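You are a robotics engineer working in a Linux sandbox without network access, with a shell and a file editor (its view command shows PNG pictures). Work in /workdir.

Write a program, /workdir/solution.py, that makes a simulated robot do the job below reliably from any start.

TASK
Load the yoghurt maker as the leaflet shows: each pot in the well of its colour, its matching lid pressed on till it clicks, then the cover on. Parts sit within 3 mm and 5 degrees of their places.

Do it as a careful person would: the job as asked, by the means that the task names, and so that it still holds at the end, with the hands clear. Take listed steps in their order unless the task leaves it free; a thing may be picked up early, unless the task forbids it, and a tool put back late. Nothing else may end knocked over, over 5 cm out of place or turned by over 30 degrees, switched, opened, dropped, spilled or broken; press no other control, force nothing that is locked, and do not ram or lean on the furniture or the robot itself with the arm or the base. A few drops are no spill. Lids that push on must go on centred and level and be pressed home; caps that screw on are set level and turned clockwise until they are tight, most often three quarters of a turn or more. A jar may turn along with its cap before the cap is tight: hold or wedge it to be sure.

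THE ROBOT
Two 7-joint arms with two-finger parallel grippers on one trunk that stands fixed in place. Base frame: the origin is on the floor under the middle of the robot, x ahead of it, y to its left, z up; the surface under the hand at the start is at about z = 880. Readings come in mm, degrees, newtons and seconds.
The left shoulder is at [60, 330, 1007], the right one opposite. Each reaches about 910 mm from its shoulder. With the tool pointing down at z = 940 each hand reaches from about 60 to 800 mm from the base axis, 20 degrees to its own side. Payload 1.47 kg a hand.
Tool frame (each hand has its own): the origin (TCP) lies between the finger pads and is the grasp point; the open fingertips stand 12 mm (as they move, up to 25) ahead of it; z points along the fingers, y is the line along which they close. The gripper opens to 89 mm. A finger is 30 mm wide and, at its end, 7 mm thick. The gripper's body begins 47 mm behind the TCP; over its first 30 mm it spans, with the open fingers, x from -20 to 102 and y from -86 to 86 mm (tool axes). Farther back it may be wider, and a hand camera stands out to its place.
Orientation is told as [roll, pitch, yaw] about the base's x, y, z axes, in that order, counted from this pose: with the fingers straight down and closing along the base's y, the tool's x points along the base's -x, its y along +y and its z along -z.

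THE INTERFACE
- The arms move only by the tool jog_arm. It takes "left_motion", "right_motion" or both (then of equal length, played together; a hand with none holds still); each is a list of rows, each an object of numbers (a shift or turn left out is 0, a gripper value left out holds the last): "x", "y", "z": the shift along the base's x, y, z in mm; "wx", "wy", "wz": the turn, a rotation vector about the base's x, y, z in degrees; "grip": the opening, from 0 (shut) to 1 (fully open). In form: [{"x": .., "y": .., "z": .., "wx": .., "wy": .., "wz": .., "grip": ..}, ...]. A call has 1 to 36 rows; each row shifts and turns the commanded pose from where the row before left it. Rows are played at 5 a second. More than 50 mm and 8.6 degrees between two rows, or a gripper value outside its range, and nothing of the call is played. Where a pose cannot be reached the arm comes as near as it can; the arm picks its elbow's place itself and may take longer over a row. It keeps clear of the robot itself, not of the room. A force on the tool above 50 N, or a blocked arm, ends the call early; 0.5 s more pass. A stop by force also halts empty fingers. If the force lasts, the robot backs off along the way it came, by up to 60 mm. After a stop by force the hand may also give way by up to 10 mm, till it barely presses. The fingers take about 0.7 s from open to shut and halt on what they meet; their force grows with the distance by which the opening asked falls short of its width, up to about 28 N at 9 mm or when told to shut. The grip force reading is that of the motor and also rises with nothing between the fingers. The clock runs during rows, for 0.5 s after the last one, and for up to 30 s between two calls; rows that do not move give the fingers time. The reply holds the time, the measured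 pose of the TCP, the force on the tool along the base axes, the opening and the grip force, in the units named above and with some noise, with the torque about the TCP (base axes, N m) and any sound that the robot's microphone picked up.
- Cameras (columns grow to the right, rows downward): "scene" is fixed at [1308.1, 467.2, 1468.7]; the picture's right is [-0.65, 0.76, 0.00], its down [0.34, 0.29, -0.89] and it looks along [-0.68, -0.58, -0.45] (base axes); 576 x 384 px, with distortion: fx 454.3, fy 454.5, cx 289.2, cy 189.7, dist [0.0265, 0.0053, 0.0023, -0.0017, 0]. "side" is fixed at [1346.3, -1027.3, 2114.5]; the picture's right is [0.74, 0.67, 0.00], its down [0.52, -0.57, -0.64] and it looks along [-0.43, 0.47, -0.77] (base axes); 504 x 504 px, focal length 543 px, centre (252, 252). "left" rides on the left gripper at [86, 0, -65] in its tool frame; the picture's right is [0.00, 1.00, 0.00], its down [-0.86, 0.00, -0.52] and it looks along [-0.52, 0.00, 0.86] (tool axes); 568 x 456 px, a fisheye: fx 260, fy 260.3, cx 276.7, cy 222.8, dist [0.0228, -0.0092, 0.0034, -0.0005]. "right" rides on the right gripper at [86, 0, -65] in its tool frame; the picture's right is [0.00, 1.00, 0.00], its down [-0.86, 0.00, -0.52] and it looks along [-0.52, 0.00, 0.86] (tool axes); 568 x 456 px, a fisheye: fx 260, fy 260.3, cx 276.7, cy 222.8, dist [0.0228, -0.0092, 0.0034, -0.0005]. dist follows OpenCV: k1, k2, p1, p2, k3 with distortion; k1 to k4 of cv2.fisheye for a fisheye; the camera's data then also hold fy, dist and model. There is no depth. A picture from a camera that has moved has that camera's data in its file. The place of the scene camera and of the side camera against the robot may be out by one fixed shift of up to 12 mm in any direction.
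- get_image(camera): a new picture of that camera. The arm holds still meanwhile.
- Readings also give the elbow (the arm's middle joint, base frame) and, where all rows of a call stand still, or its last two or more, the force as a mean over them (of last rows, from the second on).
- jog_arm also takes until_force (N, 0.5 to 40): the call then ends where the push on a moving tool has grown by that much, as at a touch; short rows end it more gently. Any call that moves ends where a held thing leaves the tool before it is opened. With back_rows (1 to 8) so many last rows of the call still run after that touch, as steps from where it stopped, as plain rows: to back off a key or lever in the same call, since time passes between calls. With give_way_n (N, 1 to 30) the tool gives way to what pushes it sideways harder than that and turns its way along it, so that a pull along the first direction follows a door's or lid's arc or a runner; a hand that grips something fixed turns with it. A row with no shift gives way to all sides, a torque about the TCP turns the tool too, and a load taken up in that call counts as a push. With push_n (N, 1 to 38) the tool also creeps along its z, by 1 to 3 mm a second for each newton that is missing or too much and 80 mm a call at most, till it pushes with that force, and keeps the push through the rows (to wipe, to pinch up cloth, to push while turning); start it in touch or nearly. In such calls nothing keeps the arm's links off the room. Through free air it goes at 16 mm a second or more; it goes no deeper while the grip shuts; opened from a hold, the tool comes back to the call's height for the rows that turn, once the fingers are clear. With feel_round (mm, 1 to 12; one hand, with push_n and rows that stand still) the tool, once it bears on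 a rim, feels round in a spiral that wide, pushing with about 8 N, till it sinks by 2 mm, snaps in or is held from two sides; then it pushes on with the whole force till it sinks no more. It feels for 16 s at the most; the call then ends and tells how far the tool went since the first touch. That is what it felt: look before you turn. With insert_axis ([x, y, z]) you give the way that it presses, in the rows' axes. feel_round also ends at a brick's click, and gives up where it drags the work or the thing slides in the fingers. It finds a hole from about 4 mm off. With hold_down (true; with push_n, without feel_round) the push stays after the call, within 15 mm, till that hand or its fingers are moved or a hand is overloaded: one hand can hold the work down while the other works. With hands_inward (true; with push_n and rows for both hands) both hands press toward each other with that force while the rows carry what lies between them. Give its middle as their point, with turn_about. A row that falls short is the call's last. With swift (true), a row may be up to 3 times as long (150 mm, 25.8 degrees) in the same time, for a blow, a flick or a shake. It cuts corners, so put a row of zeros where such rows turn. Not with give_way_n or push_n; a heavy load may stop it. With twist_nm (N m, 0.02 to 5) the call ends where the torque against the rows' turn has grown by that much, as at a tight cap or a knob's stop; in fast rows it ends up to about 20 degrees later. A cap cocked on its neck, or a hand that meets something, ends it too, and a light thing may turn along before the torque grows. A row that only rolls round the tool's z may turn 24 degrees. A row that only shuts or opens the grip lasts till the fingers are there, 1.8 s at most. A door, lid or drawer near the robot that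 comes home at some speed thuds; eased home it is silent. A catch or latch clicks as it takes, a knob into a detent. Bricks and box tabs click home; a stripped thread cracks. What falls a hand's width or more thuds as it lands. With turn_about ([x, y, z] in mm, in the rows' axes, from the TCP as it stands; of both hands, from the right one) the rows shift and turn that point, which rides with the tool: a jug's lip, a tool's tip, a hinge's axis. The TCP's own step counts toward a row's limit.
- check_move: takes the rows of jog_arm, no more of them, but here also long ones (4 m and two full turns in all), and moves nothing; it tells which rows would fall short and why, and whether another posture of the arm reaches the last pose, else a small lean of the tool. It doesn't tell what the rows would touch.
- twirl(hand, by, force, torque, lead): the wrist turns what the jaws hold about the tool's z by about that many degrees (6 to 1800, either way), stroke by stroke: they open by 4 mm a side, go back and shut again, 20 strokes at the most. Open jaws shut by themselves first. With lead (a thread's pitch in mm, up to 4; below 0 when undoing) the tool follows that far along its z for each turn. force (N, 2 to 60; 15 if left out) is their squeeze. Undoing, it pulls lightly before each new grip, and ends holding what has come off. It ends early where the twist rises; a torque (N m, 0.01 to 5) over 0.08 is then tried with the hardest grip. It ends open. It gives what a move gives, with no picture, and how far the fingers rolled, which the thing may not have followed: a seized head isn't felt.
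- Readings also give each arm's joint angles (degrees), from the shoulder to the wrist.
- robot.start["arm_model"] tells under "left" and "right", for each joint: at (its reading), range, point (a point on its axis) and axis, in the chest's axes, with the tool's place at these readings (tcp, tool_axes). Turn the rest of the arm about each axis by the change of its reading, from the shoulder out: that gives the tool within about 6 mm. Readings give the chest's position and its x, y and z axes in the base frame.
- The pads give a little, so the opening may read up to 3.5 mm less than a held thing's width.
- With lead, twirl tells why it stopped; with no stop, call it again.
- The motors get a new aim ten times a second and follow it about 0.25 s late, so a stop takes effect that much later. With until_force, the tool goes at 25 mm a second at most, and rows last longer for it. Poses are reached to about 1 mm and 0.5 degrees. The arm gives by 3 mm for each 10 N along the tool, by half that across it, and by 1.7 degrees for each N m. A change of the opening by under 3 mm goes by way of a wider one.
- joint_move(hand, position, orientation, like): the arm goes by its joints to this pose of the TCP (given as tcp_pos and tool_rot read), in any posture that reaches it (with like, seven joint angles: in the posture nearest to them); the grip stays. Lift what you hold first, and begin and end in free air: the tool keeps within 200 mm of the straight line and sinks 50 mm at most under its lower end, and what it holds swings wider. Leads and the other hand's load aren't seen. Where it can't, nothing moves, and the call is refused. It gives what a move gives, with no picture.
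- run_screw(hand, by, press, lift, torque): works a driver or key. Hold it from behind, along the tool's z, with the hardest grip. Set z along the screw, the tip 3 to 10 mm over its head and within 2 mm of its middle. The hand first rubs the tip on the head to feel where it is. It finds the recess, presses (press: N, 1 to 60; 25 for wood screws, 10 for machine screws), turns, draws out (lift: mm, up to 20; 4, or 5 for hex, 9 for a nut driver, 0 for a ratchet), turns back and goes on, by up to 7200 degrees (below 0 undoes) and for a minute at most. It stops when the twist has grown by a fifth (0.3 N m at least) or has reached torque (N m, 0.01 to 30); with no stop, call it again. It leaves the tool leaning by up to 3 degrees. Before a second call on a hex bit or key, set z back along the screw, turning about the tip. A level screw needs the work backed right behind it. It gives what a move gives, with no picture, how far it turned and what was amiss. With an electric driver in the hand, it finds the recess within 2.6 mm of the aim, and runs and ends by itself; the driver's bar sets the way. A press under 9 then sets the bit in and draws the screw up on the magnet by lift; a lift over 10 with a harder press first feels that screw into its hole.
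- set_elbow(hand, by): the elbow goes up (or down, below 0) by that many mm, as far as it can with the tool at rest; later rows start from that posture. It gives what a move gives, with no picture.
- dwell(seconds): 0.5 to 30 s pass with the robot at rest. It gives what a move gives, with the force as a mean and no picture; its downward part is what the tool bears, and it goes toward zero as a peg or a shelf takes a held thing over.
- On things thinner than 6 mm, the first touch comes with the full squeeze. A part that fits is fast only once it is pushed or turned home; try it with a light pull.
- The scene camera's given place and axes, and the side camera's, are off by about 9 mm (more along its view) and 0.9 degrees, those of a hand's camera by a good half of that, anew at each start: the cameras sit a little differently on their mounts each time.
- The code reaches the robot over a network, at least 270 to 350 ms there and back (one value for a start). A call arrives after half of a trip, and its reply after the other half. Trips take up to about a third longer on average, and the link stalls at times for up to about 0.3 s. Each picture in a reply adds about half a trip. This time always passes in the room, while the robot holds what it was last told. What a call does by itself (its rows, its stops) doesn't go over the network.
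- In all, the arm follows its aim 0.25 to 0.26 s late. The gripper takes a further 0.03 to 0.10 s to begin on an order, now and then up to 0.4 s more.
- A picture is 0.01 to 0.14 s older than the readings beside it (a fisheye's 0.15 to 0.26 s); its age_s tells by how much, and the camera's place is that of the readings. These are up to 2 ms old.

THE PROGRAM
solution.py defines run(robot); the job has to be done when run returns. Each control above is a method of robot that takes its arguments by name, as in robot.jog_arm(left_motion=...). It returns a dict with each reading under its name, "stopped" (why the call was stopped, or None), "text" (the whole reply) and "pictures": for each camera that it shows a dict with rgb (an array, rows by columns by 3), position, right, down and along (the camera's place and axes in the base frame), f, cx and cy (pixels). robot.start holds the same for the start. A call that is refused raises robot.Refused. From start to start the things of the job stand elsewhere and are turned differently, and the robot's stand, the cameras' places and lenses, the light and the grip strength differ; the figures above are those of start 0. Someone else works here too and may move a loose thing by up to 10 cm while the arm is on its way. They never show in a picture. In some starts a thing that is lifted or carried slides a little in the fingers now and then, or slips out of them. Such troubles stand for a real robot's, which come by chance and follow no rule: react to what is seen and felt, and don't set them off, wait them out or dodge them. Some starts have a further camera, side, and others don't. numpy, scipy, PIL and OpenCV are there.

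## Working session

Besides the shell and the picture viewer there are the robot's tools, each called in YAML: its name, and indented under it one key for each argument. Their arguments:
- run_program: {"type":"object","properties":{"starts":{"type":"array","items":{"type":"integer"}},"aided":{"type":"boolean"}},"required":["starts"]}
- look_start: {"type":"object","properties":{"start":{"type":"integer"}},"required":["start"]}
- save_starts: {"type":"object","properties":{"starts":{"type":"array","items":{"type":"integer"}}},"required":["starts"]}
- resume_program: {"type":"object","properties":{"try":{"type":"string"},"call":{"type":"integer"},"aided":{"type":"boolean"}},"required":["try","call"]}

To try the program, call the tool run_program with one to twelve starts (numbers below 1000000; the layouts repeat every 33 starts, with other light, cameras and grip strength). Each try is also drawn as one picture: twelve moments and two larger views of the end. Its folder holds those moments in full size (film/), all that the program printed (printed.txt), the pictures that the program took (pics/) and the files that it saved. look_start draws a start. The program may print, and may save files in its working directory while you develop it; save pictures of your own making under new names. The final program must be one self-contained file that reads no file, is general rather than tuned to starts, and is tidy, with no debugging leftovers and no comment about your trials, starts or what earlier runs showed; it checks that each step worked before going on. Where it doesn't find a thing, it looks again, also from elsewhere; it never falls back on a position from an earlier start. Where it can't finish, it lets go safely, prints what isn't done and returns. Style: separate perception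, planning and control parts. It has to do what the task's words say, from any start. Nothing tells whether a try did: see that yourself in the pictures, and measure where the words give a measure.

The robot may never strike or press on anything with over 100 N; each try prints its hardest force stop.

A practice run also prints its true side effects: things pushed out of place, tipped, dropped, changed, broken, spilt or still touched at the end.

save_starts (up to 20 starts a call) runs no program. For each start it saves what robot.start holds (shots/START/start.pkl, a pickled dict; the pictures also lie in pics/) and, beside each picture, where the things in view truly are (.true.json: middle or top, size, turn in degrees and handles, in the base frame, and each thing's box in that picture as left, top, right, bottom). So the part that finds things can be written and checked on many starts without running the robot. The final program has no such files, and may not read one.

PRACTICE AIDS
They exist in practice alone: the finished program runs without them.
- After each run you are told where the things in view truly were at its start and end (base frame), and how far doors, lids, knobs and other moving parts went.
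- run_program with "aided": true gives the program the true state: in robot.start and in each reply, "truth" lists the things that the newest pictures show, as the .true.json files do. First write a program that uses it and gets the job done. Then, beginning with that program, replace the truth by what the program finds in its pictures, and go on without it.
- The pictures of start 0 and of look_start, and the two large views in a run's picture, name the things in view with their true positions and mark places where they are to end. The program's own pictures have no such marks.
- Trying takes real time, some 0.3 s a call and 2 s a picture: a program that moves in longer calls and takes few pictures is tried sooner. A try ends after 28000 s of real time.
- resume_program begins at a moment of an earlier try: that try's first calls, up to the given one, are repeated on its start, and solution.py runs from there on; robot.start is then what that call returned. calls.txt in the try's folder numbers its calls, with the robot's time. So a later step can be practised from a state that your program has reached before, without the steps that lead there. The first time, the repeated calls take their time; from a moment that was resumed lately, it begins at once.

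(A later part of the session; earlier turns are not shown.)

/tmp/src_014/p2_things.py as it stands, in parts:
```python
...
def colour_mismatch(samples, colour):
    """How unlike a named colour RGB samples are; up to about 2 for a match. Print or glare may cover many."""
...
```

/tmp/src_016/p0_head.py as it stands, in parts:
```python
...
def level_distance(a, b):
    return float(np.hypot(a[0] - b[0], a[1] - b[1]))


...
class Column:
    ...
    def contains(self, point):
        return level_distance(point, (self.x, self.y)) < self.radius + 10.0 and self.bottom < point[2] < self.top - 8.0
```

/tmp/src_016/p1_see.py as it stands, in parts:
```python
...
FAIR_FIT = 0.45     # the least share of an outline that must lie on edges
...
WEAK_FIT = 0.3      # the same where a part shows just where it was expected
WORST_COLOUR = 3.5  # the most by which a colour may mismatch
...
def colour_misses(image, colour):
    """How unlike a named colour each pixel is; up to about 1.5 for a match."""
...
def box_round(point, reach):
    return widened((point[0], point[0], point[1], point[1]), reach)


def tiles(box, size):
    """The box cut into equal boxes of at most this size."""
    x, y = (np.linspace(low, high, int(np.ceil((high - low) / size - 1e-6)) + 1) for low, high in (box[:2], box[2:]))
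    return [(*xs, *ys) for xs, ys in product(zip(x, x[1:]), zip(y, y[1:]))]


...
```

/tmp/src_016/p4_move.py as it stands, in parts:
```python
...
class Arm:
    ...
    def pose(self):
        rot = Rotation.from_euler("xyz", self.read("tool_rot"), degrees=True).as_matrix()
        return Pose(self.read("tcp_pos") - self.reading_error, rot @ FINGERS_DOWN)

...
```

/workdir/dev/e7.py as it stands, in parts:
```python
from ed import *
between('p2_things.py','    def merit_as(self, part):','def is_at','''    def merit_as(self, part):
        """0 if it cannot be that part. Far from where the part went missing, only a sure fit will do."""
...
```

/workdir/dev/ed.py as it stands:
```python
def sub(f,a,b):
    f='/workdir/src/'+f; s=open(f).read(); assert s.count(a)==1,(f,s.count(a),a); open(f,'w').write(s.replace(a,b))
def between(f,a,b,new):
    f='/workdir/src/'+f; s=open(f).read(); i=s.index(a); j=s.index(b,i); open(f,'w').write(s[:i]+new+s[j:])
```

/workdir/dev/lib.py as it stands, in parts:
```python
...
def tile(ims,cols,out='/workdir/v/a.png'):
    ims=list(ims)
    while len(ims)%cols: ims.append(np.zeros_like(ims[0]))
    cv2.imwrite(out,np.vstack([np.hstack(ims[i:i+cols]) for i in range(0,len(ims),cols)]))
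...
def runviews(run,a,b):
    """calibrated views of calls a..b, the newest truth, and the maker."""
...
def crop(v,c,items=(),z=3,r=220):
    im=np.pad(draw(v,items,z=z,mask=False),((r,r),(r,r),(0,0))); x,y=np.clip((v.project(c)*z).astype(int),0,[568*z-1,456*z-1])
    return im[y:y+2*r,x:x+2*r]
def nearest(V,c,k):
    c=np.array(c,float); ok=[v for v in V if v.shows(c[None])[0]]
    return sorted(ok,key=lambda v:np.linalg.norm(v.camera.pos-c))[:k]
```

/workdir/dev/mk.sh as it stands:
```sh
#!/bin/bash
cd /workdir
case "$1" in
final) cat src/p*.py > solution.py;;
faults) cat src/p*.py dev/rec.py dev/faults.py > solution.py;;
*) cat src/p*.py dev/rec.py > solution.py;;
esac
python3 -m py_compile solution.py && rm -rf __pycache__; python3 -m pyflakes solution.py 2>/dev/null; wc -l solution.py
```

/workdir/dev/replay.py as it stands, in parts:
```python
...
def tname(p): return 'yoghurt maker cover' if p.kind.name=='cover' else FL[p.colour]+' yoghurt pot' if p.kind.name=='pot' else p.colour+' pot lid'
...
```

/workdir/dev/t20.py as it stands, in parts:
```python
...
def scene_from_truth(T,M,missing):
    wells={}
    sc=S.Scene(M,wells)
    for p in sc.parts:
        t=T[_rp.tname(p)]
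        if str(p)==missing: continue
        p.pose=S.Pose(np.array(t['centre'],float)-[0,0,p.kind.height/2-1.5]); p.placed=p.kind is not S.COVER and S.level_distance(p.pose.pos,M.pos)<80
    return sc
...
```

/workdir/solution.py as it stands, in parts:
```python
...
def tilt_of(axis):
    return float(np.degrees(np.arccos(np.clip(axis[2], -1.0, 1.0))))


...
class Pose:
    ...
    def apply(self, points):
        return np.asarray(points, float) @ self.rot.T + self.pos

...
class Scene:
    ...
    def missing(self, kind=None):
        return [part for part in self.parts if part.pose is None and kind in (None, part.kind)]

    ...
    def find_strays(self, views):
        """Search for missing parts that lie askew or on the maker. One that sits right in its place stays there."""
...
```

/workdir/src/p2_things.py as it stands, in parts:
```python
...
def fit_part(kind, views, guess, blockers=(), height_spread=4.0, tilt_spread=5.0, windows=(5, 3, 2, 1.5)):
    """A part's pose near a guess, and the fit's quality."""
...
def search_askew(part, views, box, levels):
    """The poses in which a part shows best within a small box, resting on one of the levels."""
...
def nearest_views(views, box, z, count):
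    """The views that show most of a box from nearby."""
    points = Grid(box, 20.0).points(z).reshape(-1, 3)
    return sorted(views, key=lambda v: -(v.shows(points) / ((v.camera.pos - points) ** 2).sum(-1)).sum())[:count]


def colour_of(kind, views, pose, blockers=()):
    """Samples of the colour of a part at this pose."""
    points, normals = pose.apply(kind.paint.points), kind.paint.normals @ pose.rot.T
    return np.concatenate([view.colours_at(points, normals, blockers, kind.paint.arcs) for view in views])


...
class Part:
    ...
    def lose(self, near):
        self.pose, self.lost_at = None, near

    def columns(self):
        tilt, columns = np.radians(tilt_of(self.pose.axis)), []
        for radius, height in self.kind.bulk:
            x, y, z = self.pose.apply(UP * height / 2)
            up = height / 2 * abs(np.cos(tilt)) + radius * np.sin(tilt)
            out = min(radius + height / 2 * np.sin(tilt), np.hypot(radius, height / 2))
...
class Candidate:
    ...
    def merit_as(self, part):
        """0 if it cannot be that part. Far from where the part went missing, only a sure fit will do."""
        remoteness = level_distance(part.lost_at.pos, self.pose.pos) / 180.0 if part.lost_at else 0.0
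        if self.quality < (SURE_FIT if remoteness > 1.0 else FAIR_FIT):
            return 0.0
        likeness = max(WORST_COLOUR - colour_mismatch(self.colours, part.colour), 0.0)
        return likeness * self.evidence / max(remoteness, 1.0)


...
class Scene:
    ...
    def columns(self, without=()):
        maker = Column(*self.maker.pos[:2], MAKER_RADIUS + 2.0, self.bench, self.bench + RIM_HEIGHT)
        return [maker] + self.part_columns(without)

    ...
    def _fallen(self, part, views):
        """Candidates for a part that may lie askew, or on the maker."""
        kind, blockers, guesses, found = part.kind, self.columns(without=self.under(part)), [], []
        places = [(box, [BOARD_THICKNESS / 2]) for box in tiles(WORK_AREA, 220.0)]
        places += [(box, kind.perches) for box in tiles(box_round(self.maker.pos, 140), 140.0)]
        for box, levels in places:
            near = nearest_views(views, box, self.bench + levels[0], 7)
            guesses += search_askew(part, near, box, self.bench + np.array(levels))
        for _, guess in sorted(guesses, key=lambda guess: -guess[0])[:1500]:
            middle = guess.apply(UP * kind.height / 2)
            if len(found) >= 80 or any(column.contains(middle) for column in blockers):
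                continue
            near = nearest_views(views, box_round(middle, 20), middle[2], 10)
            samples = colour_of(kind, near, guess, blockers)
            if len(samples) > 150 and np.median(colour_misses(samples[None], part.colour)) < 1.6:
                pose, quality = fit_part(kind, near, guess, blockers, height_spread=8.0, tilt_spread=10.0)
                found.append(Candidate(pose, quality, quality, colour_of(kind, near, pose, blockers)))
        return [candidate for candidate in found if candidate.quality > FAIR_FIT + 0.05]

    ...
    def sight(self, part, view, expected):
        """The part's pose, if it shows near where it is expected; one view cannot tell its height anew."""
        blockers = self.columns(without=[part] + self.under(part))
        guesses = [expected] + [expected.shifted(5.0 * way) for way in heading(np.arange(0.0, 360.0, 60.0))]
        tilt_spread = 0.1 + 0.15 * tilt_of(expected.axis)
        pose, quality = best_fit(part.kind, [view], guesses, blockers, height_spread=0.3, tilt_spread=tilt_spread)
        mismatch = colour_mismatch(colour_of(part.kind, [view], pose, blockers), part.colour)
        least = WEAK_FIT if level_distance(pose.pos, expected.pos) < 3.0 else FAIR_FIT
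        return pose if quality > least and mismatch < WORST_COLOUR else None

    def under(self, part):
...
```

```bash
cd /workdir/dev && python3 - <<'E'
from ed import *
sub('p2_things.py','''        self.pose, self.lost_at = None, near

''','''        self.pose, self.lost_at = None, near

    def remoteness(self, pose):
        """1 for a pose near to where the part went missing; it grows with the distance beyond that."""
        return max(level_distance(self.lost_at.pos, pose.pos) / 180.0, 1.0) if self.lost_at else 1.0

''')
sub('p2_things.py','''        remoteness = level_distance(part.lost_at.pos, self.pose.pos) / 180.0 if part.lost_at else 0.0
''','''        remoteness = part.remoteness(self.pose)
''')
sub('p2_things.py','''self.evidence / max(remoteness, 1.0)''','''self.evidence / remoteness''')
sub('p2_things.py','''key=lambda guess: -guess[0])[:1500]:''','''key=lambda guess: -guess[0] / part.remoteness(guess[1]))[:1500]:''')
sub('p2_things.py','''        mismatch = colour_mismatch(colour_of(part.kind, [view], pose, blockers), part.colour)
        least = WEAK_FIT if level_distance(pose.pos, expected.pos) < 3.0 else FAIR_FIT
        return pose if quality > least and mismatch < WORST_COLOUR else None
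''','''        colour_fits = colour_mismatch(colour_of(part.kind, [view], pose, blockers), part.colour) < WORST_COLOUR
        if level_distance(pose.pos, expected.pos) < 3.0:
            return pose if quality > (WEAK_FIT if colour_fits else part.kind.good_fit) else None
        return pose if colour_fits and quality > FAIR_FIT else None
''')
E
cat lib.py; cat rec.py | head -80; ls /workdir /workdir/tries 2>/dev/null | head -60
```

```text
import sys, glob, json, pickle, numpy as np, cv2, types
sys.path.insert(0,'/workdir/dev')
src=''.join(open(f).read() for f in sorted(glob.glob('/workdir/src/p*.py')))
open('/workdir/dev/built.py','w').write(src)
import built as S
from geo import load, loadpic
from scipy.spatial.transform import Rotation as Rot
np.set_printoptions(precision=2,suppress=True,linewidth=200)
def toolpose(d,h): return S.Pose(np.array(d[h+'_tcp_pos']),Rot.from_euler('xyz',d[h+'_tool_rot'],degrees=True).as_matrix()@S.FINGERS_DOWN)
def startview(d,h,m=np.zeros(6)): return S.View(d['pictures'][h],d[h+'_finger_gap'],m)
def draw(view,items,z=2,mask=True):
    im=np.array(view.picture["rgb"],np.float32)
    if mask: im[view.open==0]=im[view.open==0]*.6+[0,0,90]
    im=cv2.resize(im.astype(np.uint8)[:,:,::-1],None,fx=z,fy=z,interpolation=cv2.INTER_CUBIC)
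    for o,p,*c in items:
        P=p.apply(o.points); ok=S.arc_shows(o.arcs,view.facing(P,o.normals@p.rot.T))
        for q in view.project(P[ok]): cv2.circle(im,tuple(np.round((q*z+(z-1)/2)*16).astype(int)),16,c[0] if c else (255,0,255),-1,16,4)
    return im
def tile(ims,cols,out='/workdir/v/a.png'):
    ims=list(ims)
    while len(ims)%cols: ims.append(np.zeros_like(ims[0]))
    cv2.imwrite(out,np.vstack([np.hstack(ims[i:i+cols]) for i in range(0,len(ims),cols)]))
STARTS=sorted(int(p.split('/')[-1]) for p in glob.glob('/workdir/shots/*'))
def loadviews(run):
    V=pickle.load(open(f'/workdir/runs/{run}/views.pkl','rb'))
    return V
def mkview(v,m=np.zeros(6)): return S.View(v['picture'],v['gap'],m)
def survey(s,run='007'):
    C=pickle.load(open(f'/workdir/dev/calib{run}.pkl','rb'))[s]
    V=loadviews(f'{run}_start{s}')
    return [mkview(v,C[v['arm']]) for v in V if v['tag']!='still'],S.Pose(C['pos'],C['rot']),load(s)[1]
import replay as _rp
FLV=_rp.FL
def cases(run,what):
    """(fit record, view, kind, expected, truth) for each recorded fit."""
    F=_rp.Fake(run)
    for f in pickle.load(open(f'/workdir/runs/{run}/fits.pkl','rb')):
        if f['what'].strip()!=what: continue
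        r=F.full(f['n']); v=S.View(list(r['pictures'].values())[0],f['gap'],np.zeros(6)); v.camera=S.Pose(*f['camera'])
        w=f['part'].split(); kind={'pot':S.POT,'lid':S.LID,'cover':S.COVER}[w[-1]]
        name='yoghurt maker cover' if kind is S.COVER else FLV[w[0]]+' yoghurt pot' if kind is S.POT else w[0]+' pot lid'
        yield f,v,kind,S.Pose(*f['expected']),F.truth.get(name)
import re
def runviews(run,a,b):
    """calibrated views of calls a..b, the newest truth, and the maker."""
    F=_rp.Fake(run); txt=open(F.dir+'/fits.txt').read().split('\n'); cal=[l for l in txt if ' calib ' in l][-2:]
    mounts=dict(zip(('right','left'),[json.loads(re.search(r'\[.*?\]',l)[0]) for l in cal])); V=[]
    for n in range(1,min(b+1,len(F.L))):
        for t in F.L[n][2].get('truth',[]): F.truth[t['name']]=dict(t,n=n)
        if F.L[n][0]=='get_image' and n>=a: h=F.L[n][1]['camera']; V.append(S.View(F.full(n)['pictures'][h],88.7,np.array(mounts[h])))
    l=[l for l in txt if ' maker True' in l and int(l.split()[0])<=b][-1]; m=re.search(r'\[(.*)\] (\S+)',l)
    return V,F.truth,S.Pose(np.array(m[1].split(),float),S.turn(S.UP*float(m[2])))
def crop(v,c,items=(),z=3,r=220):
    im=np.pad(draw(v,items,z=z,mask=False),((r,r),(r,r),(0,0))); x,y=np.clip((v.project(c)*z).astype(int),0,[568*z-1,456*z-1])
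    return im[y:y+2*r,x:x+2*r]
def nearest(V,c,k):
    c=np.array(c,float); ok=[v for v in V if v.shows(c[None])[0]]
    return sorted(ok,key=lambda v:np.linalg.norm(v.camera.pos-c))[:k]


# ---- development wrapper
import pickle as _pickle, time as _time, traceback as _tb, resource as _res
_run = run
_FL = dict(yellow='lemon', red='strawberry', white='plain', brown='chocolate', blue='blueberry', green='pistachio')
class _Rec:
    def __init__(s, robot):
        s.r = robot; s.start = robot.start; s.Refused = robot.Refused; s.n = 0; s.truth = {}
        s.log = [('start', {}, s.slim(robot.start))]
    def slim(s, rep):
        d = dict(rep)
        for t in d.get('truth', []): s.truth[t['name']] = dict(t, n=s.n)
        if d.get('pictures'): d['pictures'] = {c: {k: v for k, v in p.items() if k != 'rgb'} for c, p in d['pictures'].items()}
        return d
    def __getattr__(s, name):
        def call(**k):
            rep = getattr(s.r, name)(**k); s.n += 1
            s.log.append((name, k, s.slim(rep))); return rep
        return call
def _spy(rec):
    G = globals(); out = open('fits.txt', 'w', buffering=1); np.set_printoptions(precision=1, suppress=True, linewidth=220)
    last, cur, rec.fits = {}, [None], []
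    def say(*a): print(rec.n, *a, file=out)
    def terr(part, pose):
        t = rec.truth.get('yoghurt maker cover' if part.kind is COVER else _FL[part.colour] + ' yoghurt pot' if part.kind is POT else part.colour + ' pot lid')
        return f"tilt {tilt_of(pose.axis):.1f}" + (f"/{t['tilt']} err {pose.apply([0, 0, part.kind.height / 2]) - t['centre']}" + ('' if t['n'] == rec.n else ' (old)') if t else f" at {pose.pos}")
    def wrap(owner, name, after):
        f = owner[name] if isinstance(owner, dict) else getattr(owner, name)
        def g(*a, **k):
            r = f(*a, **k); after(r, *a, **k); return r
        owner.__setitem__(name, g) if isinstance(owner, dict) else setattr(owner, name, g)
    def keep(what, part, view, e, r):
        rec.fits.append(dict(n=rec.n, what=what, part=str(part), gap=view.gap, camera=(view.camera.pos, view.camera.rot), expected=(e.pos, e.rot), pose=(last['pose'].pos, last['pose'].rot), q=last['q']))
        say(what, part, 'OK' if r else 'NONE', f"q {last['q']:.2f} d", last['pose'].pos - e.pos, terr(part, last['pose']), f"col {colour_mismatch(last['rgb'], part.colour):.1f}" if what == 'sight' else '')
    wrap(G, 'best_fit', lambda r, *a, **k: last.update(pose=r[0], q=r[1]))
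    wrap(G, 'colour_of', lambda r, *a, **k: last.update(rgb=r))
    wrap(G, 'fit_maker', lambda r, *a, **k: last.update(maker=r))
    wrap(G, 'calibrate', lambda r, *a, **k: say('calib', r[0].round(3).tolist(), r[1].pos, f'q {r[2]:.2f}'))
    wrap(G, 'sight_in_hand', lambda r, kind, view, e, *a: keep(' hand', cur[0], view, e, r))
    wrap(Scene, 'sight', lambda r, sc, part, view, e: keep('sight', part, view, e, r))
    wrap(Scene, 'track_maker', lambda r, sc, *a: say('  maker', r, f"q {last['maker'][1]:.2f}", sc.maker.pos, round(bearing(sc.maker.rot[:, 0]), 1)))
    wrap(Scene, 'find_parts', lambda r, sc, *a: say('found', *[f'\n     {p}: ' + (terr(p, p.pose) if p.pose else 'MISSING') for p in sc.parts if not p.placed]))
    def plan(m, pl, part, *a):
        cur[0] = part; say('plan', part, m.hand, f'cost {m.cost:.1f} pitch {yaw_and_lean(m.hold.tool.rot)[1][1]:.0f}', 'spot' if m.spot else '')
    wrap(Planner, 'choose', plan)
    wrap(Job, 'seat', lambda r, job, arm, part, stance, goal, feel: say('  seat', part, r, 'off', arm.load.pos - goal.pos, arm.clicked))
    wrap(Scene, 'find_strays', lambda r, sc, *a: say('strays', *[f'\n     {p}: ' + (terr(p, p.pose) if p.pose else 'MISSING') + str(p.placed) for p in sc.parts]))
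def run(robot):
    rec = _Rec(robot); t0 = _time.time(); _spy(rec)
    try: _run(rec)
    except Exception: _tb.print_exc()
    finally:
        _pickle.dump(rec.log, open('log.pkl', 'wb')); _pickle.dump(rec.fits, open('fits.pkl', 'wb'))
        print('real', round(_time.time() - t0), 'cpu', round(_time.process_time()), 'MB', _res.getrusage(_res.RUSAGE_SELF).ru_maxrss // 1024)
/workdir:
dev
pics
runs
shots
solution.py
src
start0
v
```

```bash
cd /workdir && cat src/p1_see.py
```

```text
# ======================================================================================
# Perception
# ======================================================================================

CAMERA_ON_TOOL = Pose(np.array([86.3, 0.0, -65.3]), turn([0.0, -31.27, 0.0]) @ turn(UP * 90.0))
FAIR_FIT = 0.45     # the least share of an outline that must lie on edges
SURE_FIT = 0.6      # the same for calibrating a camera
WEAK_FIT = 0.3      # the same where a part shows just where it was expected
WORST_COLOUR = 3.5  # the most by which a colour may mismatch
HUES = {"red": (0.0, 8.0), "brown": (19.0, 7.0), "yellow": (50.0, 9.0),
        "green": (115.0, 25.0), "blue": (222.0, 25.0)}  # middle, spread
ALL, NEAR, FAR = 0, 1, -1  # the arc of a circle that shows as an edge, as the camera sees it


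def colour_misses(image, colour):
    """How unlike a named colour each pixel is; up to about 1.5 for a match."""
    hue, saturation, value = cv2.split(cv2.cvtColor(image, cv2.COLOR_RGB2HSV))
    if not colour:
        return np.zeros_like(hue)
    if colour == "white":
        return saturation / 0.1 + np.maximum(90.0 - value, 0.0) / 15.0
    centre, width = HUES[colour]
    off_hue = np.abs((hue - centre + 180.0) % 360.0 - 180.0) / width
    return off_hue + np.maximum(0.28 - saturation, 0.0) / 0.05 + np.maximum(40.0 - value, 0.0) / 6.0


def colour_mismatch(samples, colour):
    """The same for samples of one surface, of which print or glare may have paled many."""
    if len(samples) < 10:
        return 2.5
    return float(np.quantile(colour_misses(samples[None], colour), 0.5 if colour == "white" else 0.3))


class Outline:
    """The circular edges of a thing, as points with outward normals in its own frame."""

    def __init__(self, circles):
        """circles: (x, y, z, radius, the arc that shows)."""
        points, normals, arcs = [], [], []
        for x, y, z, radius, arc in circles:
            count = 96 if radius > 60 else 40
            out = heading(np.arange(count) * 360.0 / count)
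            points.append(np.array([x, y, z]) + radius * out)
            normals.append(out)
            arcs.append(np.full(count, arc))
        self.points, self.normals = np.concatenate(points), np.concatenate(normals)
        self.arcs, self.axis = np.concatenate(arcs), UP

    def posed(self, pose):
        outline = copy.copy(self)
        outline.points, outline.normals, outline.axis = pose.apply(self.points), self.normals @ pose.rot.T, pose.axis
        return outline

    def thinned(self, count):
        outline, every = copy.copy(self), max(len(self.points) // count, 1)
        outline.points, outline.normals, outline.arcs = self.points[::every], self.normals[::every], self.arcs[::every]
        return outline


def round_outline(*circles):
    return Outline([(0.0, 0.0, z, radius, arc) for z, radius, arc in circles])


def arc_shows(arc, facing):
    """facing: cosine between a wall's normal and the way to the camera."""
    return (arc == ALL) | ((arc == NEAR) & (facing > 0.15)) | ((arc == FAR) & (facing < 0.0))


class View:
    """A picture of a hand's fisheye camera, with the camera's place and the tool's."""

    def __init__(self, picture, gap, mount):
        self.picture, self.gap = picture, gap
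        self.smooth = cv2.GaussianBlur(np.asarray(picture["rgb"], np.float32), (0, 0), 0.7)
        self.focal = np.array([picture["f"], picture.get("fy", picture["f"])], float)
        self.centre = np.array([picture["cx"], picture["cy"]], float)
        self.distortion = np.asarray(picture.get("dist", np.zeros(4)), float)
        u, _, vt = np.linalg.svd(np.array([picture[k] for k in ("right", "down", "along")], float).T)
        self.told = Pose(np.array(picture["position"], float), u @ vt)
        self.tool = self.told * CAMERA_ON_TOOL.inverse()
        self.camera = self.mounted(mount).camera
        self.open = self._open_pixels()

    def mounted(self, mount):
        """This view with the camera shifted and turned on its mount."""
        view = copy.copy(self)
        view.camera = self.told * Pose(np.asarray(mount[:3], float), turn(mount[3:]))
        return view

    def project(self, points):
        q = (np.asarray(points, float) - self.camera.pos) @ self.camera.rot
        off_axis = np.maximum(np.hypot(q[..., 0], q[..., 1]), 1e-9)
        angle = np.arctan2(off_axis, q[..., 2])
        a2, k = angle ** 2, self.distortion
        bent = angle * (1 + a2 * (k[0] + a2 * (k[1] + a2 * (k[2] + a2 * k[3]))))
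        return q[..., :2] * (bent / off_axis)[..., None] * self.focal + self.centre

    def _open_pixels(self):
        """1 where the picture shows the room, 0 on the gripper and outside the lens."""
        rows, cols = self.smooth.shape[:2]
        v, u = np.mgrid[:rows, :cols]
        mask = (np.hypot(u - self.centre[0], v - self.centre[1]) < 1.08 * self.focal[0]).astype(np.uint8)
        mask[v > self.centre[1] + 0.58 * self.focal[1]] = 0
        tip, inner = fingertip_lead(self.gap), self.gap / 2
        for side in (-1, 1):
            for sections in (((tip + 1, 8), (tip - 45, 20)), ((tip - 45, 30), (-62, 70))):
                corners = [(x, side * (inner + y), z) for z, thickness in sections
                           for x in (-16, 0, 16) for y in (-0.5, thickness)]
                hull = cv2.convexHull(np.round(self.project(self.tool.apply(corners))).astype(np.int32))
                cv2.fillConvexPoly(mask, hull, 0)
        mask[[0, -1]] = mask[:, [0, -1]] = 0
        return cv2.erode(mask, np.ones((3, 3), np.uint8))

    @staticmethod
    def sample(image, pixels, method=cv2.INTER_LINEAR):
        grid = np.asarray(pixels, np.float32)
        if grid.ndim == 3:
            return cv2.remap(image, grid, None, method)
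        return cv2.remap(image, grid[None], None, method)[0]

    def shows(self, points, blockers=()):
        """Which points are in the open part of the picture and behind none of the columns."""
        seen = self.sample(self.open, self.project(points), cv2.INTER_NEAREST) > 0
        rays = self.camera.pos - points
        rise = np.maximum(rays[..., 2], 1e-6)
        for column in blockers:
            offset = np.array([column.x, column.y]) - points[..., :2]
            first = np.maximum((column.bottom - points[..., 2]) / rise, 0.0)
            last = (column.top - points[..., 2]) / rise
            along = (offset * rays[..., :2]).sum(-1) / np.maximum((rays[..., :2] ** 2).sum(-1), 1e-6)
            miss = np.linalg.norm(offset - rays[..., :2] * np.clip(along, first, last)[..., None], axis=-1)
            seen &= (last <= first) | (miss > column.radius)
        return seen

    def facing(self, points, normals):
        rays = self.camera.pos - points
        return (rays * normals).sum(-1) / np.linalg.norm(rays, axis=-1)

    def colours_at(self, points, normals, blockers=(), arcs=ALL):
        """The colours of those points that show."""
        seen = self.shows(points, blockers) & arc_shows(arcs, self.facing(points, normals) - 0.15)
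        return self.sample(self.smooth, self.project(points))[seen]


class Grid:
    """A level raster over a box (x0, x1, y0, y1): x grows along a row, y from row to row."""

    def __init__(self, box, step):
        self.step, self.origin = step, np.array([box[0], box[2]], float)
        self.x = np.arange(box[0], box[1] + step / 2, step, dtype=np.float32)
        self.y = np.arange(box[2], box[3] + step / 2, step, dtype=np.float32)

    def points(self, z):
        x, y = np.meshgrid(self.x, self.y)
        return np.stack([x, y, np.full_like(x, z)], -1)


def widened(box, by):
    return box[0] - by, box[1] + by, box[2] - by, box[3] + by


def box_round(point, reach):
    return widened((point[0], point[0], point[1], point[1]), reach)


def tiles(box, size):
    """The box cut into equal boxes of at most this size."""
    x, y = (np.linspace(low, high, int(np.ceil((high - low) / size - 1e-6)) + 1) for low, high in (box[:2], box[2:]))
    return [(*xs, *ys) for xs, ys in product(zip(x, x[1:]), zip(y, y[1:]))]


def gradients(image):
    return [cv2.Sobel(image, cv2.CV_32F, *order, scale=1 / 8) for order in ((1, 0), (0, 1))]


class EdgeMap:
    """A view laid flat on a level plane, as the strength of its edges in each direction.

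    With a colour, only the edges near that colour count.
    """

    DIRECTIONS = 16

    def __init__(self, view, box, z, step=2.0, colour=""):
        self.view, self.z, self.grid = view, z, Grid(box, step)
        points = self.grid.points(z)
        pixels = view.project(points)
        flat = view.sample(view.smooth, pixels)
        rays = view.camera.pos - points
        steep = rays[..., 2] > 0.42 * np.linalg.norm(rays, axis=-1)
        shown = (view.sample(view.open, pixels, cv2.INTER_NEAREST) * steep).astype(np.float32)
        flat = cv2.GaussianBlur(flat, (0, 0), 0.7)
        counted = shown * ndimage.maximum_filter(colour_misses(flat, colour) < 1.3, int(34.0 / step))
        gx, gy = gradients(flat)
        xx, xy, yy = (gx * gx).sum(-1), (gx * gy).sum(-1), (gy * gy).sum(-1)
        self.layers = []  # for each direction: the strength, and where the picture shows the plane
        for c, s, _ in heading(np.arange(self.DIRECTIONS) * 180.0 / self.DIRECTIONS).tolist():
            across = np.sqrt(np.maximum(c * c * xx + 2 * c * s * xy + s * s * yy, 0))
            along = np.sqrt(np.maximum(s * s * xx - 2 * c * s * xy + c * c * yy, 0))
            self.layers.append(np.dstack([counted * np.maximum(across - 1.5 * along, 0) / (across + 6.0), shown]))

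    def match(self, outline, grid, z):
        """For an outline at each place of the grid: edge evidence, and the share that shows.

        The grid must be small if the outline is tilted, for then its edges' directions depend on the place.
        """
        eye, size = self.view.camera.pos, (len(grid.x), len(grid.y))
        rays = (eye - grid.points(z)).astype(np.float32).transpose(2, 0, 1)
        facing = np.tensordot(outline.normals.astype(np.float32), rays, 1)
        facing -= (outline.normals * outline.points).sum(-1)[:, None, None]
        facing /= np.linalg.norm(rays - outline.points.mean(0)[:, None, None], axis=0)
        due = arc_shows(outline.arcs[:, None, None], facing)
        across = np.cross(np.cross(outline.axis, outline.normals), rays.mean((1, 2)) - outline.points)
        directions = np.round(np.arctan2(across[:, 1], across[:, 0]) / np.pi * self.DIRECTIONS).astype(int)
        scales = (eye[2] - self.z) / (eye[2] - z - outline.points[:, 2:])
        shifts = eye[:2] + (grid.origin + outline.points[:, :2] - eye[:2]) * scales - self.grid.origin
        warps = np.dstack([np.eye(2) * scales[..., None] * grid.step, shifts]) / self.grid.step
        sums = np.zeros((*size[::-1], 2), np.float32)
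        for k in np.nonzero(due.any((1, 2)))[0]:
            layer = self.layers[directions[k] % self.DIRECTIONS]
            flat = cv2.warpAffine(layer, warps[k], size, flags=cv2.INTER_LINEAR | cv2.WARP_INVERSE_MAP)
            cv2.accumulate(flat, sums, due[k].view(np.uint8))
        evidence, shown, expected = sums[..., 0], sums[..., 1], due.sum(0)
        return evidence / np.maximum(shown, 0.6 * expected + 1e-6), shown / np.maximum(expected, 1)


def match_all(maps, outline, grid, levels):
    """For each level, the mean edge evidence over the maps that show the outline."""
    total = weight = count = 0.0
    for edge_map in maps:
        evidence, share = np.stack([edge_map.match(outline, grid, z) for z in levels], 1)
        counts = np.clip((share - 0.3) / 0.5, 0, 1)
        total, weight, count = total + evidence * counts, weight + counts, count + 1
    return total / np.maximum(weight, min(count, 1.5))


def peaks(score, grid, count, spacing):
    """The highest local maxima of a score, as (score, x, y)."""
    size = 2 * int(spacing / grid.step) + 1
    rows, cols = np.nonzero((score == ndimage.maximum_filter(score, size)) & (score > 0))
    found = [(float(score[r, c]), float(grid.x[c]), float(grid.y[r])) for r, c in zip(rows, cols)]
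    return sorted(found, reverse=True)[:count]


@dataclass
class Edges:
    """Edge pixels found near an outline in one view."""
    points: np.ndarray
    pixels: np.ndarray
    normals: np.ndarray
    sought: int

    def misses(self, view, pose):
        return ((view.project(pose.apply(self.points)) - self.pixels) * self.normals).sum(-1)


def find_edges(view, outline, pose, window, blockers=()):
    """Look for the strongest edge across each point of an outline, within a window in pixels."""
    points, normals = pose.apply(outline.points), outline.normals @ pose.rot.T
    used = arc_shows(outline.arcs, view.facing(points, normals)) & view.shows(points, blockers)
    if not used.any():
        return Edges(np.zeros((0, 3)), np.zeros((0, 2)), np.zeros((0, 2)), 0)
    points, normals = points[used], normals[used]
    pixels = view.project(points)
    along = view.project(points + 0.1 * np.cross(pose.axis, normals)) - pixels
    along /= np.linalg.norm(along, axis=1, keepdims=True)
    across = along[:, ::-1] * [1, -1]
    steps = np.arange(-window - 2, window + 2.01, 0.5)
    line = pixels[:, None] + across[:, None] * steps[:, None]
    left, middle, right = (view.sample(view.smooth, line + k * along[:, None]) for k in (-1, 0, 1))
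    slope = ndimage.gaussian_filter1d((left + middle + right) / 3, 1.2, axis=1, order=1) * 2
    strength = np.linalg.norm(slope, axis=-1)
    askew = np.linalg.norm(right - left, axis=-1) / 2
    peak = np.zeros(strength.shape, bool)
    peak[:, 3:-3] = ((strength[:, 3:-3] >= strength[:, 2:-4]) & (strength[:, 3:-3] > strength[:, 4:-2]))
    peak &= (strength > 1.5) & (strength > 1.7 * askew)
    best = np.argmax(peak * np.sqrt(strength) * np.exp(-0.5 * (steps / window) ** 2), axis=1)
    rows = np.nonzero(peak[np.arange(len(best)), best])[0]
    before, at, after = (strength[rows, best[rows] + k] for k in (-1, 0, 1))
    offset = steps[best[rows]] + 0.25 * (before - after) / (before - 2 * at + after)
    return Edges(outline.points[used][rows], pixels[rows] + across[rows] * offset[:, None],
                 across[rows], int(used.sum()))


def fit_outline(outline, model, spread, windows, blockers=(), start=None):
    """Fit parameters so that an outline lies on the pictures' edges.

    model(parameters) gives a list of (view, pose); spread is how far each parameter is
    expected to stray from zero. Returns the parameters and the share of the outline that
    has an edge on it.
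    """
    spread = np.asarray(spread, float)
    values = np.zeros(len(spread)) if start is None else np.asarray(start, float)
    for window in windows:
        found = [find_edges(view, outline, pose, window, blockers) for view, pose in model(values)]
        for _ in range(3):
            def misses(v):
                return np.concatenate([e.misses(*placed) for e, placed in zip(found, model(v))])
            miss = misses(values)
            slopes = np.stack([(misses(values + 0.01 * unit) - miss) / 0.01 for unit in np.eye(len(values))], 1)
            weighted = slopes.T / (1 + (miss / (0.35 * window)) ** 2) ** 2
            values = values - np.linalg.solve(weighted @ slopes + np.diag(spread ** -2.0),
                                              weighted @ miss + values / spread ** 2)
    hits = sought = 0
    for view, pose in model(values):
        edges = find_edges(view, outline, pose, 2.0, blockers)
        hits, sought = hits + int((np.abs(edges.misses(view, pose)) < 1.2).sum()), sought + edges.sought
    return values, hits / max(sought, 30)


# ---- the maker

RIM = [(0.0, 0.0, RIM_HEIGHT, MAKER_RADIUS, FAR), (0.0, 0.0, RIM_HEIGHT, RIM_INNER_RADIUS, ALL),
       (0.0, 0.0, DECK_HEIGHT, RIM_INNER_RADIUS, FAR)]
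WELL_OFFSETS = WELL_CIRCLE * heading(np.arange(6) * 60.0)
RINGS = [(x, y, DECK_HEIGHT, RING_RADIUS, ALL) for x, y, _ in WELL_OFFSETS]
WELL_MOUTHS = [(x, y, DECK_HEIGHT, WELL_RADIUS, ALL) for x, y, _ in WELL_OFFSETS]
RIM_OUTLINE, WELLS_OUTLINE = Outline(RIM).thinned(140), Outline(RINGS + WELL_MOUTHS).thinned(160)
MAKER_OUTLINE, MAKER_ALL_EDGES = Outline(RIM + RINGS), Outline(RIM + RINGS + WELL_MOUTHS)


def moved_on_bench(pose, dx, dy, spin, dz=0.0):
    return Pose(pose.pos + [dx, dy, dz], turn(UP * spin) @ pose.rot)


def search_maker(views, box, bench):
    """The place where a rim with six rings in it shows best; its yaw is told within a sixth of a turn."""
    maps = [EdgeMap(view, widened(box, 130), bench + DECK_HEIGHT) for view in views]
    grid, options = Grid(box, 3.0), []
    for _, x, y in peaks(match_all(maps, RIM_OUTLINE, grid, [bench])[0], grid, 4, 30):
        near = Grid(box_round((x, y), 12), 2.0)
        for yaw in np.arange(0.0, 60.0, 3.0):
            score = match_all(maps, WELLS_OUTLINE.posed(spun(yaw)), near, [bench])[0]
            options += [(*peak, yaw) for peak in peaks(score, near, 1, 30)]
    if not options:
        return None
    _, x, y, yaw = max(options)
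    return Pose(np.array([x, y, bench]), turn(UP * yaw))


def fit_maker(views, guess, blockers=(), height_spread=0.5):
    """The maker's pose near a guess, and the fit's quality."""
    def model(v):
        return [(view, moved_on_bench(guess, *v)) for view in views]
    spread = (10, 10, 5, height_spread)
    rough, _ = fit_outline(MAKER_ALL_EDGES, model, spread, (4, 3, 2), blockers)
    values, quality = fit_outline(MAKER_OUTLINE, model, spread, (2, 1.5), blockers, rough)
    return moved_on_bench(guess, *values), quality


def sight_maker(view, maker):
    """Where the maker seems to be to a camera whose mount is not known yet."""
    edge_map = EdgeMap(view, box_round(maker.pos, 170), maker.pos[2] + DECK_HEIGHT, 1.5)
    grid, levels = Grid(box_round(maker.pos, 36), 1.5), maker.pos[2] + np.arange(-20.0, 21.0, 4.0)
    scores = match_all([edge_map], MAKER_ALL_EDGES.thinned(250).posed(Pose(np.zeros(3), maker.rot)), grid, levels)
    options = [(*peak, z) for z, score in zip(levels, scores) for peak in peaks(score, grid, 1, 30)]
    fits = [fit_maker([view], Pose(np.array(place), maker.rot), height_spread=6.0)
            for _, *place in sorted(options, reverse=True)[:3]]
    return max(fits, key=lambda fit: fit[1], default=(maker, 0.0))


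def calibrate(views, maker, maker_spread):
    """Find how a camera sits on its mount from views of the maker; returns mount, maker and quality."""
    sightings = []
    for view in views:
        pose, quality = sight_maker(view, maker)
        if quality > 0.5:
            sightings.append((view, pose, view.shows(pose.apply(MAKER_OUTLINE.points))))
    if len(sightings) < 2:
        return np.zeros(6), maker, 0.0
    spread = np.r_[5.0, 5.0, 8.0, 0.6, 0.6, 0.6, maker_spread]

    def model(v):
        return [(view.mounted(v[:6]), moved_on_bench(maker, *v[6:])) for view, _, _ in sightings]

    def misses(v):
        return np.concatenate([v / spread] + [
            (moved.project(place.apply(MAKER_OUTLINE.points[seen]))
             - view.project(pose.apply(MAKER_OUTLINE.points[seen]))).ravel() / 4
            for (moved, place), (view, pose, seen) in zip(model(v), sightings)])

    rough = least_squares(misses, np.zeros(10), loss="soft_l1").x
    values, quality = fit_outline(MAKER_OUTLINE, model, spread, (3, 2, 1.5, 1.5), start=rough)
    return values[:6], moved_on_bench(maker, *values[6:]), quality
```

```bash
cd /workdir/dev && cat > t29.py <<'E'
from t20 import *
run,a,b,name='016_start74',112,177,'white pot'
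V,T,M=runviews(run,a,b); sc=scene_from_truth(T,M,name); part=sc.missing()[0]; t=T[_rp.tname(part)]
part.lost_at=S.Pose(np.array(t['centre'],float)+[30,20,80])
t0=time.time(); sc.find_strays(V); print(t['centre'],t['tilt'],part.pose and (part.pose.apply([0,0,36]),S.tilt_of(part.pose.axis)),time.time()-t0)
E
OMP_NUM_THREADS=1 timeout 500 python3 t29.py; cd ..; dev/mk.sh final; awk 'length>120' solution.py | wc -l; tail -12 solution.py
```

```text
1568 solution.py
0
        part.clicked = arm.clicked
        return part.clicked


def run(robot):
    job = Job(robot)
    try:
        job.run()
    except (GiveUp, Trouble) as reason:
        print(f"Stopped: {reason}.")
    finally:
        job.wind_up()Traceback (most recent call last):
  File "/workdir/dev/t29.py", line 3, in <module>
    V,T,M=runviews(run,a,b); sc=scene_from_truth(T,M,name); part=sc.missing()[0]; t=T[_rp.tname(part)]
                                                                                      ^^^
NameError: name '_rp' is not defined
```

```bash
cd /workdir/dev && sed -i '1a import replay as _rp' t29.py && OMP_NUM_THREADS=1 timeout 500 python3 t29.py
```

```text
[618.0, -309.0, 945.0] 59 None 113.60502338409424
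```

```bash
cd /workdir/dev && cat > t30.py <<'E'
from t20 import *
import replay as _rp
run,a,b,name='016_start74',112,177,'white pot'
V,T,M=runviews(run,a,b); sc=scene_from_truth(T,M,name); part=sc.missing()[0]; t=T[_rp.tname(part)]
print(t, M.pos, len(V))
for p in sc.parts:
    if p.placed: print(p,p.pose.pos)
c=np.array(t['centre'],float)
tile([crop(v,c,z=3,r=200) for v in nearest(V,c,8)],4)
E
OMP_NUM_THREADS=1 timeout 500 python3 t30.py; cat ../runs/016_start74/printed.txt | head -20
```

```text
{'name': 'plain yoghurt pot', 'centre': [618.0, -309.0, 945.0], 'size': [56.0, 56.0, 72.0], 'yaw': 32.0, 'tilt': 59, 'foot_top_z': [893.0, 998.0], 'n': 177} [ 608.  -229.3  881.4] 30
yellow pot [ 671.  -193.   905.5]
red pot [ 671.  -265.   905.5]
faults {'white pot': 'near8', 'cover': 'mid'}
drop white pot near8 [-6.  5. 68.]
white pot: it slipped out of the fingers; looking again
Stopped: the white pot is lost or cannot be gripped where it is.
Not in place: white pot, brown pot, blue pot, green pot, yellow lid, red lid, white lid, brown lid, blue lid, green lid, cover.
real 2057 cpu 566 MB 350
```

View /workdir/v/a.png

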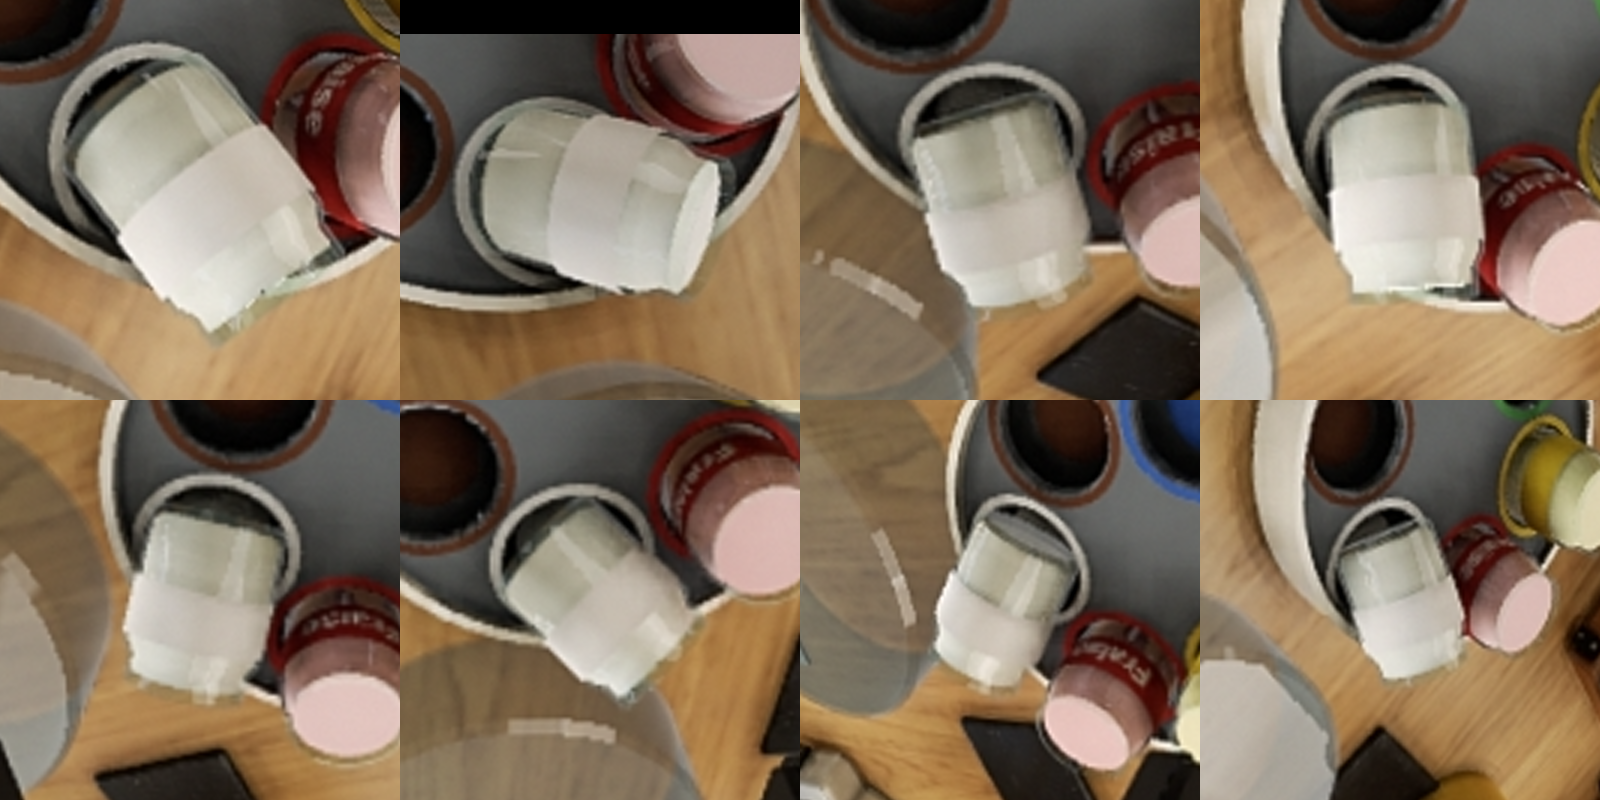

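```bash
cd /workdir/dev && cat > t31.py <<'E'
from t20 import *
import replay as _rp
run,a,b,name='016_start74',112,177,'white pot'
V,T,M=runviews(run,a,b); sc=scene_from_truth(T,M,name); part=sc.missing()[0]; t=T[_rp.tname(part)]
c=np.array(t['centre'],float); kind=part.kind; bl=sc.columns()
G=[]
for box in S.tiles(S.box_round(M.pos,140),140.):
    near=S.nearest_views(V,box,sc.bench+24,7); G+=S.search_askew(part,near,box,sc.bench+np.array(kind.perches))
G.sort(key=lambda g:-g[0]); n=0; print(len(G),G[0][0],G[min(1500,len(G)-1)][0])
for i,(s,g) in enumerate(G):
    m=g.apply([0,0,36]); 
    if np.linalg.norm(m-c)<14 and abs(S.tilt_of(g.axis)-59)<18:
        near=S.nearest_views(V,S.box_round(m,20),m[2],10); sm=S.colour_of(kind,near,g,bl)
        p,q=S.fit_part(kind,near,g,bl,height_spread=8.,tilt_spread=10.)
        print(i,f'{s:.2f}',m-c,g.axis,any(k.contains(m) for k in bl),len(sm),f'{np.median(S.colour_misses(sm[None],"white")):.1f} -> q {q:.2f}',p.apply([0,0,36])-c,p.axis); n+=1
        if n>12: break
E
OMP_NUM_THREADS=1 timeout 500 python3 t31.py
```

```text
4551 0.42841969834433663 0.17815522938456288
9 0.36 [4.5 3.9 6.8] [-0.7 -0.7  0.3] False 544 1.2 -> q 0.32 [3.3 5.7 6.4] [-0.7 -0.7  0.3]
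20 0.33 [-0.1  9.9  6.8] [-0.5 -0.8  0.3] False 578 1.3 -> q 0.34 [3.  7.9 6.2] [-0.6 -0.8  0.3]
23 0.33 [12.5  3.9 -3.2] [-0.7 -0.7  0.3] False 563 1.2 -> q 0.32 [11.1  5.  -4.3] [-0.7 -0.7  0.3]
29 0.32 [13.6  0.2  2.7] [-0.7 -0.5  0.5] False 476 1.3 -> q 0.33 [11.6  0.4 -0.1] [-0.6 -0.5  0.6]
30 0.32 [ 7.9  5.9 -3.2] [-0.5 -0.8  0.3] False 586 1.2 -> q 0.35 [6.7 6.5 0.1] [-0.5 -0.8  0.3]
33 0.31 [-1.3 -7.2  5.8] [0.1 0.7 0.7] False 483 0.6 -> q 0.34 [ 1.3 -9.5  2.5] [0.1 0.7 0.7]
35 0.31 [-3.6  5.9  2.7] [-0.5 -0.7  0.5] False 542 1.3 -> q 0.32 [-1.9  5.3  2. ] [-0.5 -0.7  0.4]
68 0.29 [-8.1 -4.4  6.8] [0.4 0.9 0.3] False 580 0.8 -> q 0.28 [-6.7 -3.8  5.9] [0.4 0.9 0.3]
69 0.29 [7.1 3.7 6.8] [-0.9 -0.4  0.3] False 512 1.2 -> q 0.28 [6.7 5.4 7.2] [-0.8 -0.5  0.3]
74 0.29 [4.8 4.8 5.8] [-0.5 -0.5  0.7] False 430 1.5 -> q 0.27 [3.2 5.8 2.7] [-0.4 -0.5  0.8]
75 0.29 [-1.3 -9.4  2.7] [0.1 0.9 0.5] False 532 0.6 -> q 0.27 [-3.9 -7.6  4.8] [0.2 0.8 0.6]
89 0.28 [-8.  -1.3  6.8] [0.6 0.8 0.3] False 586 1.0 -> q 0.26 [-8.3 -0.2  6.9] [0.6 0.8 0.3]
95 0.28 [-0.4 -8.1  2.7] [0.4 0.8 0.5] False 567 0.6 -> q 0.35 [-2.7 -8.1  6.1] [0.4 0.8 0.5]
```

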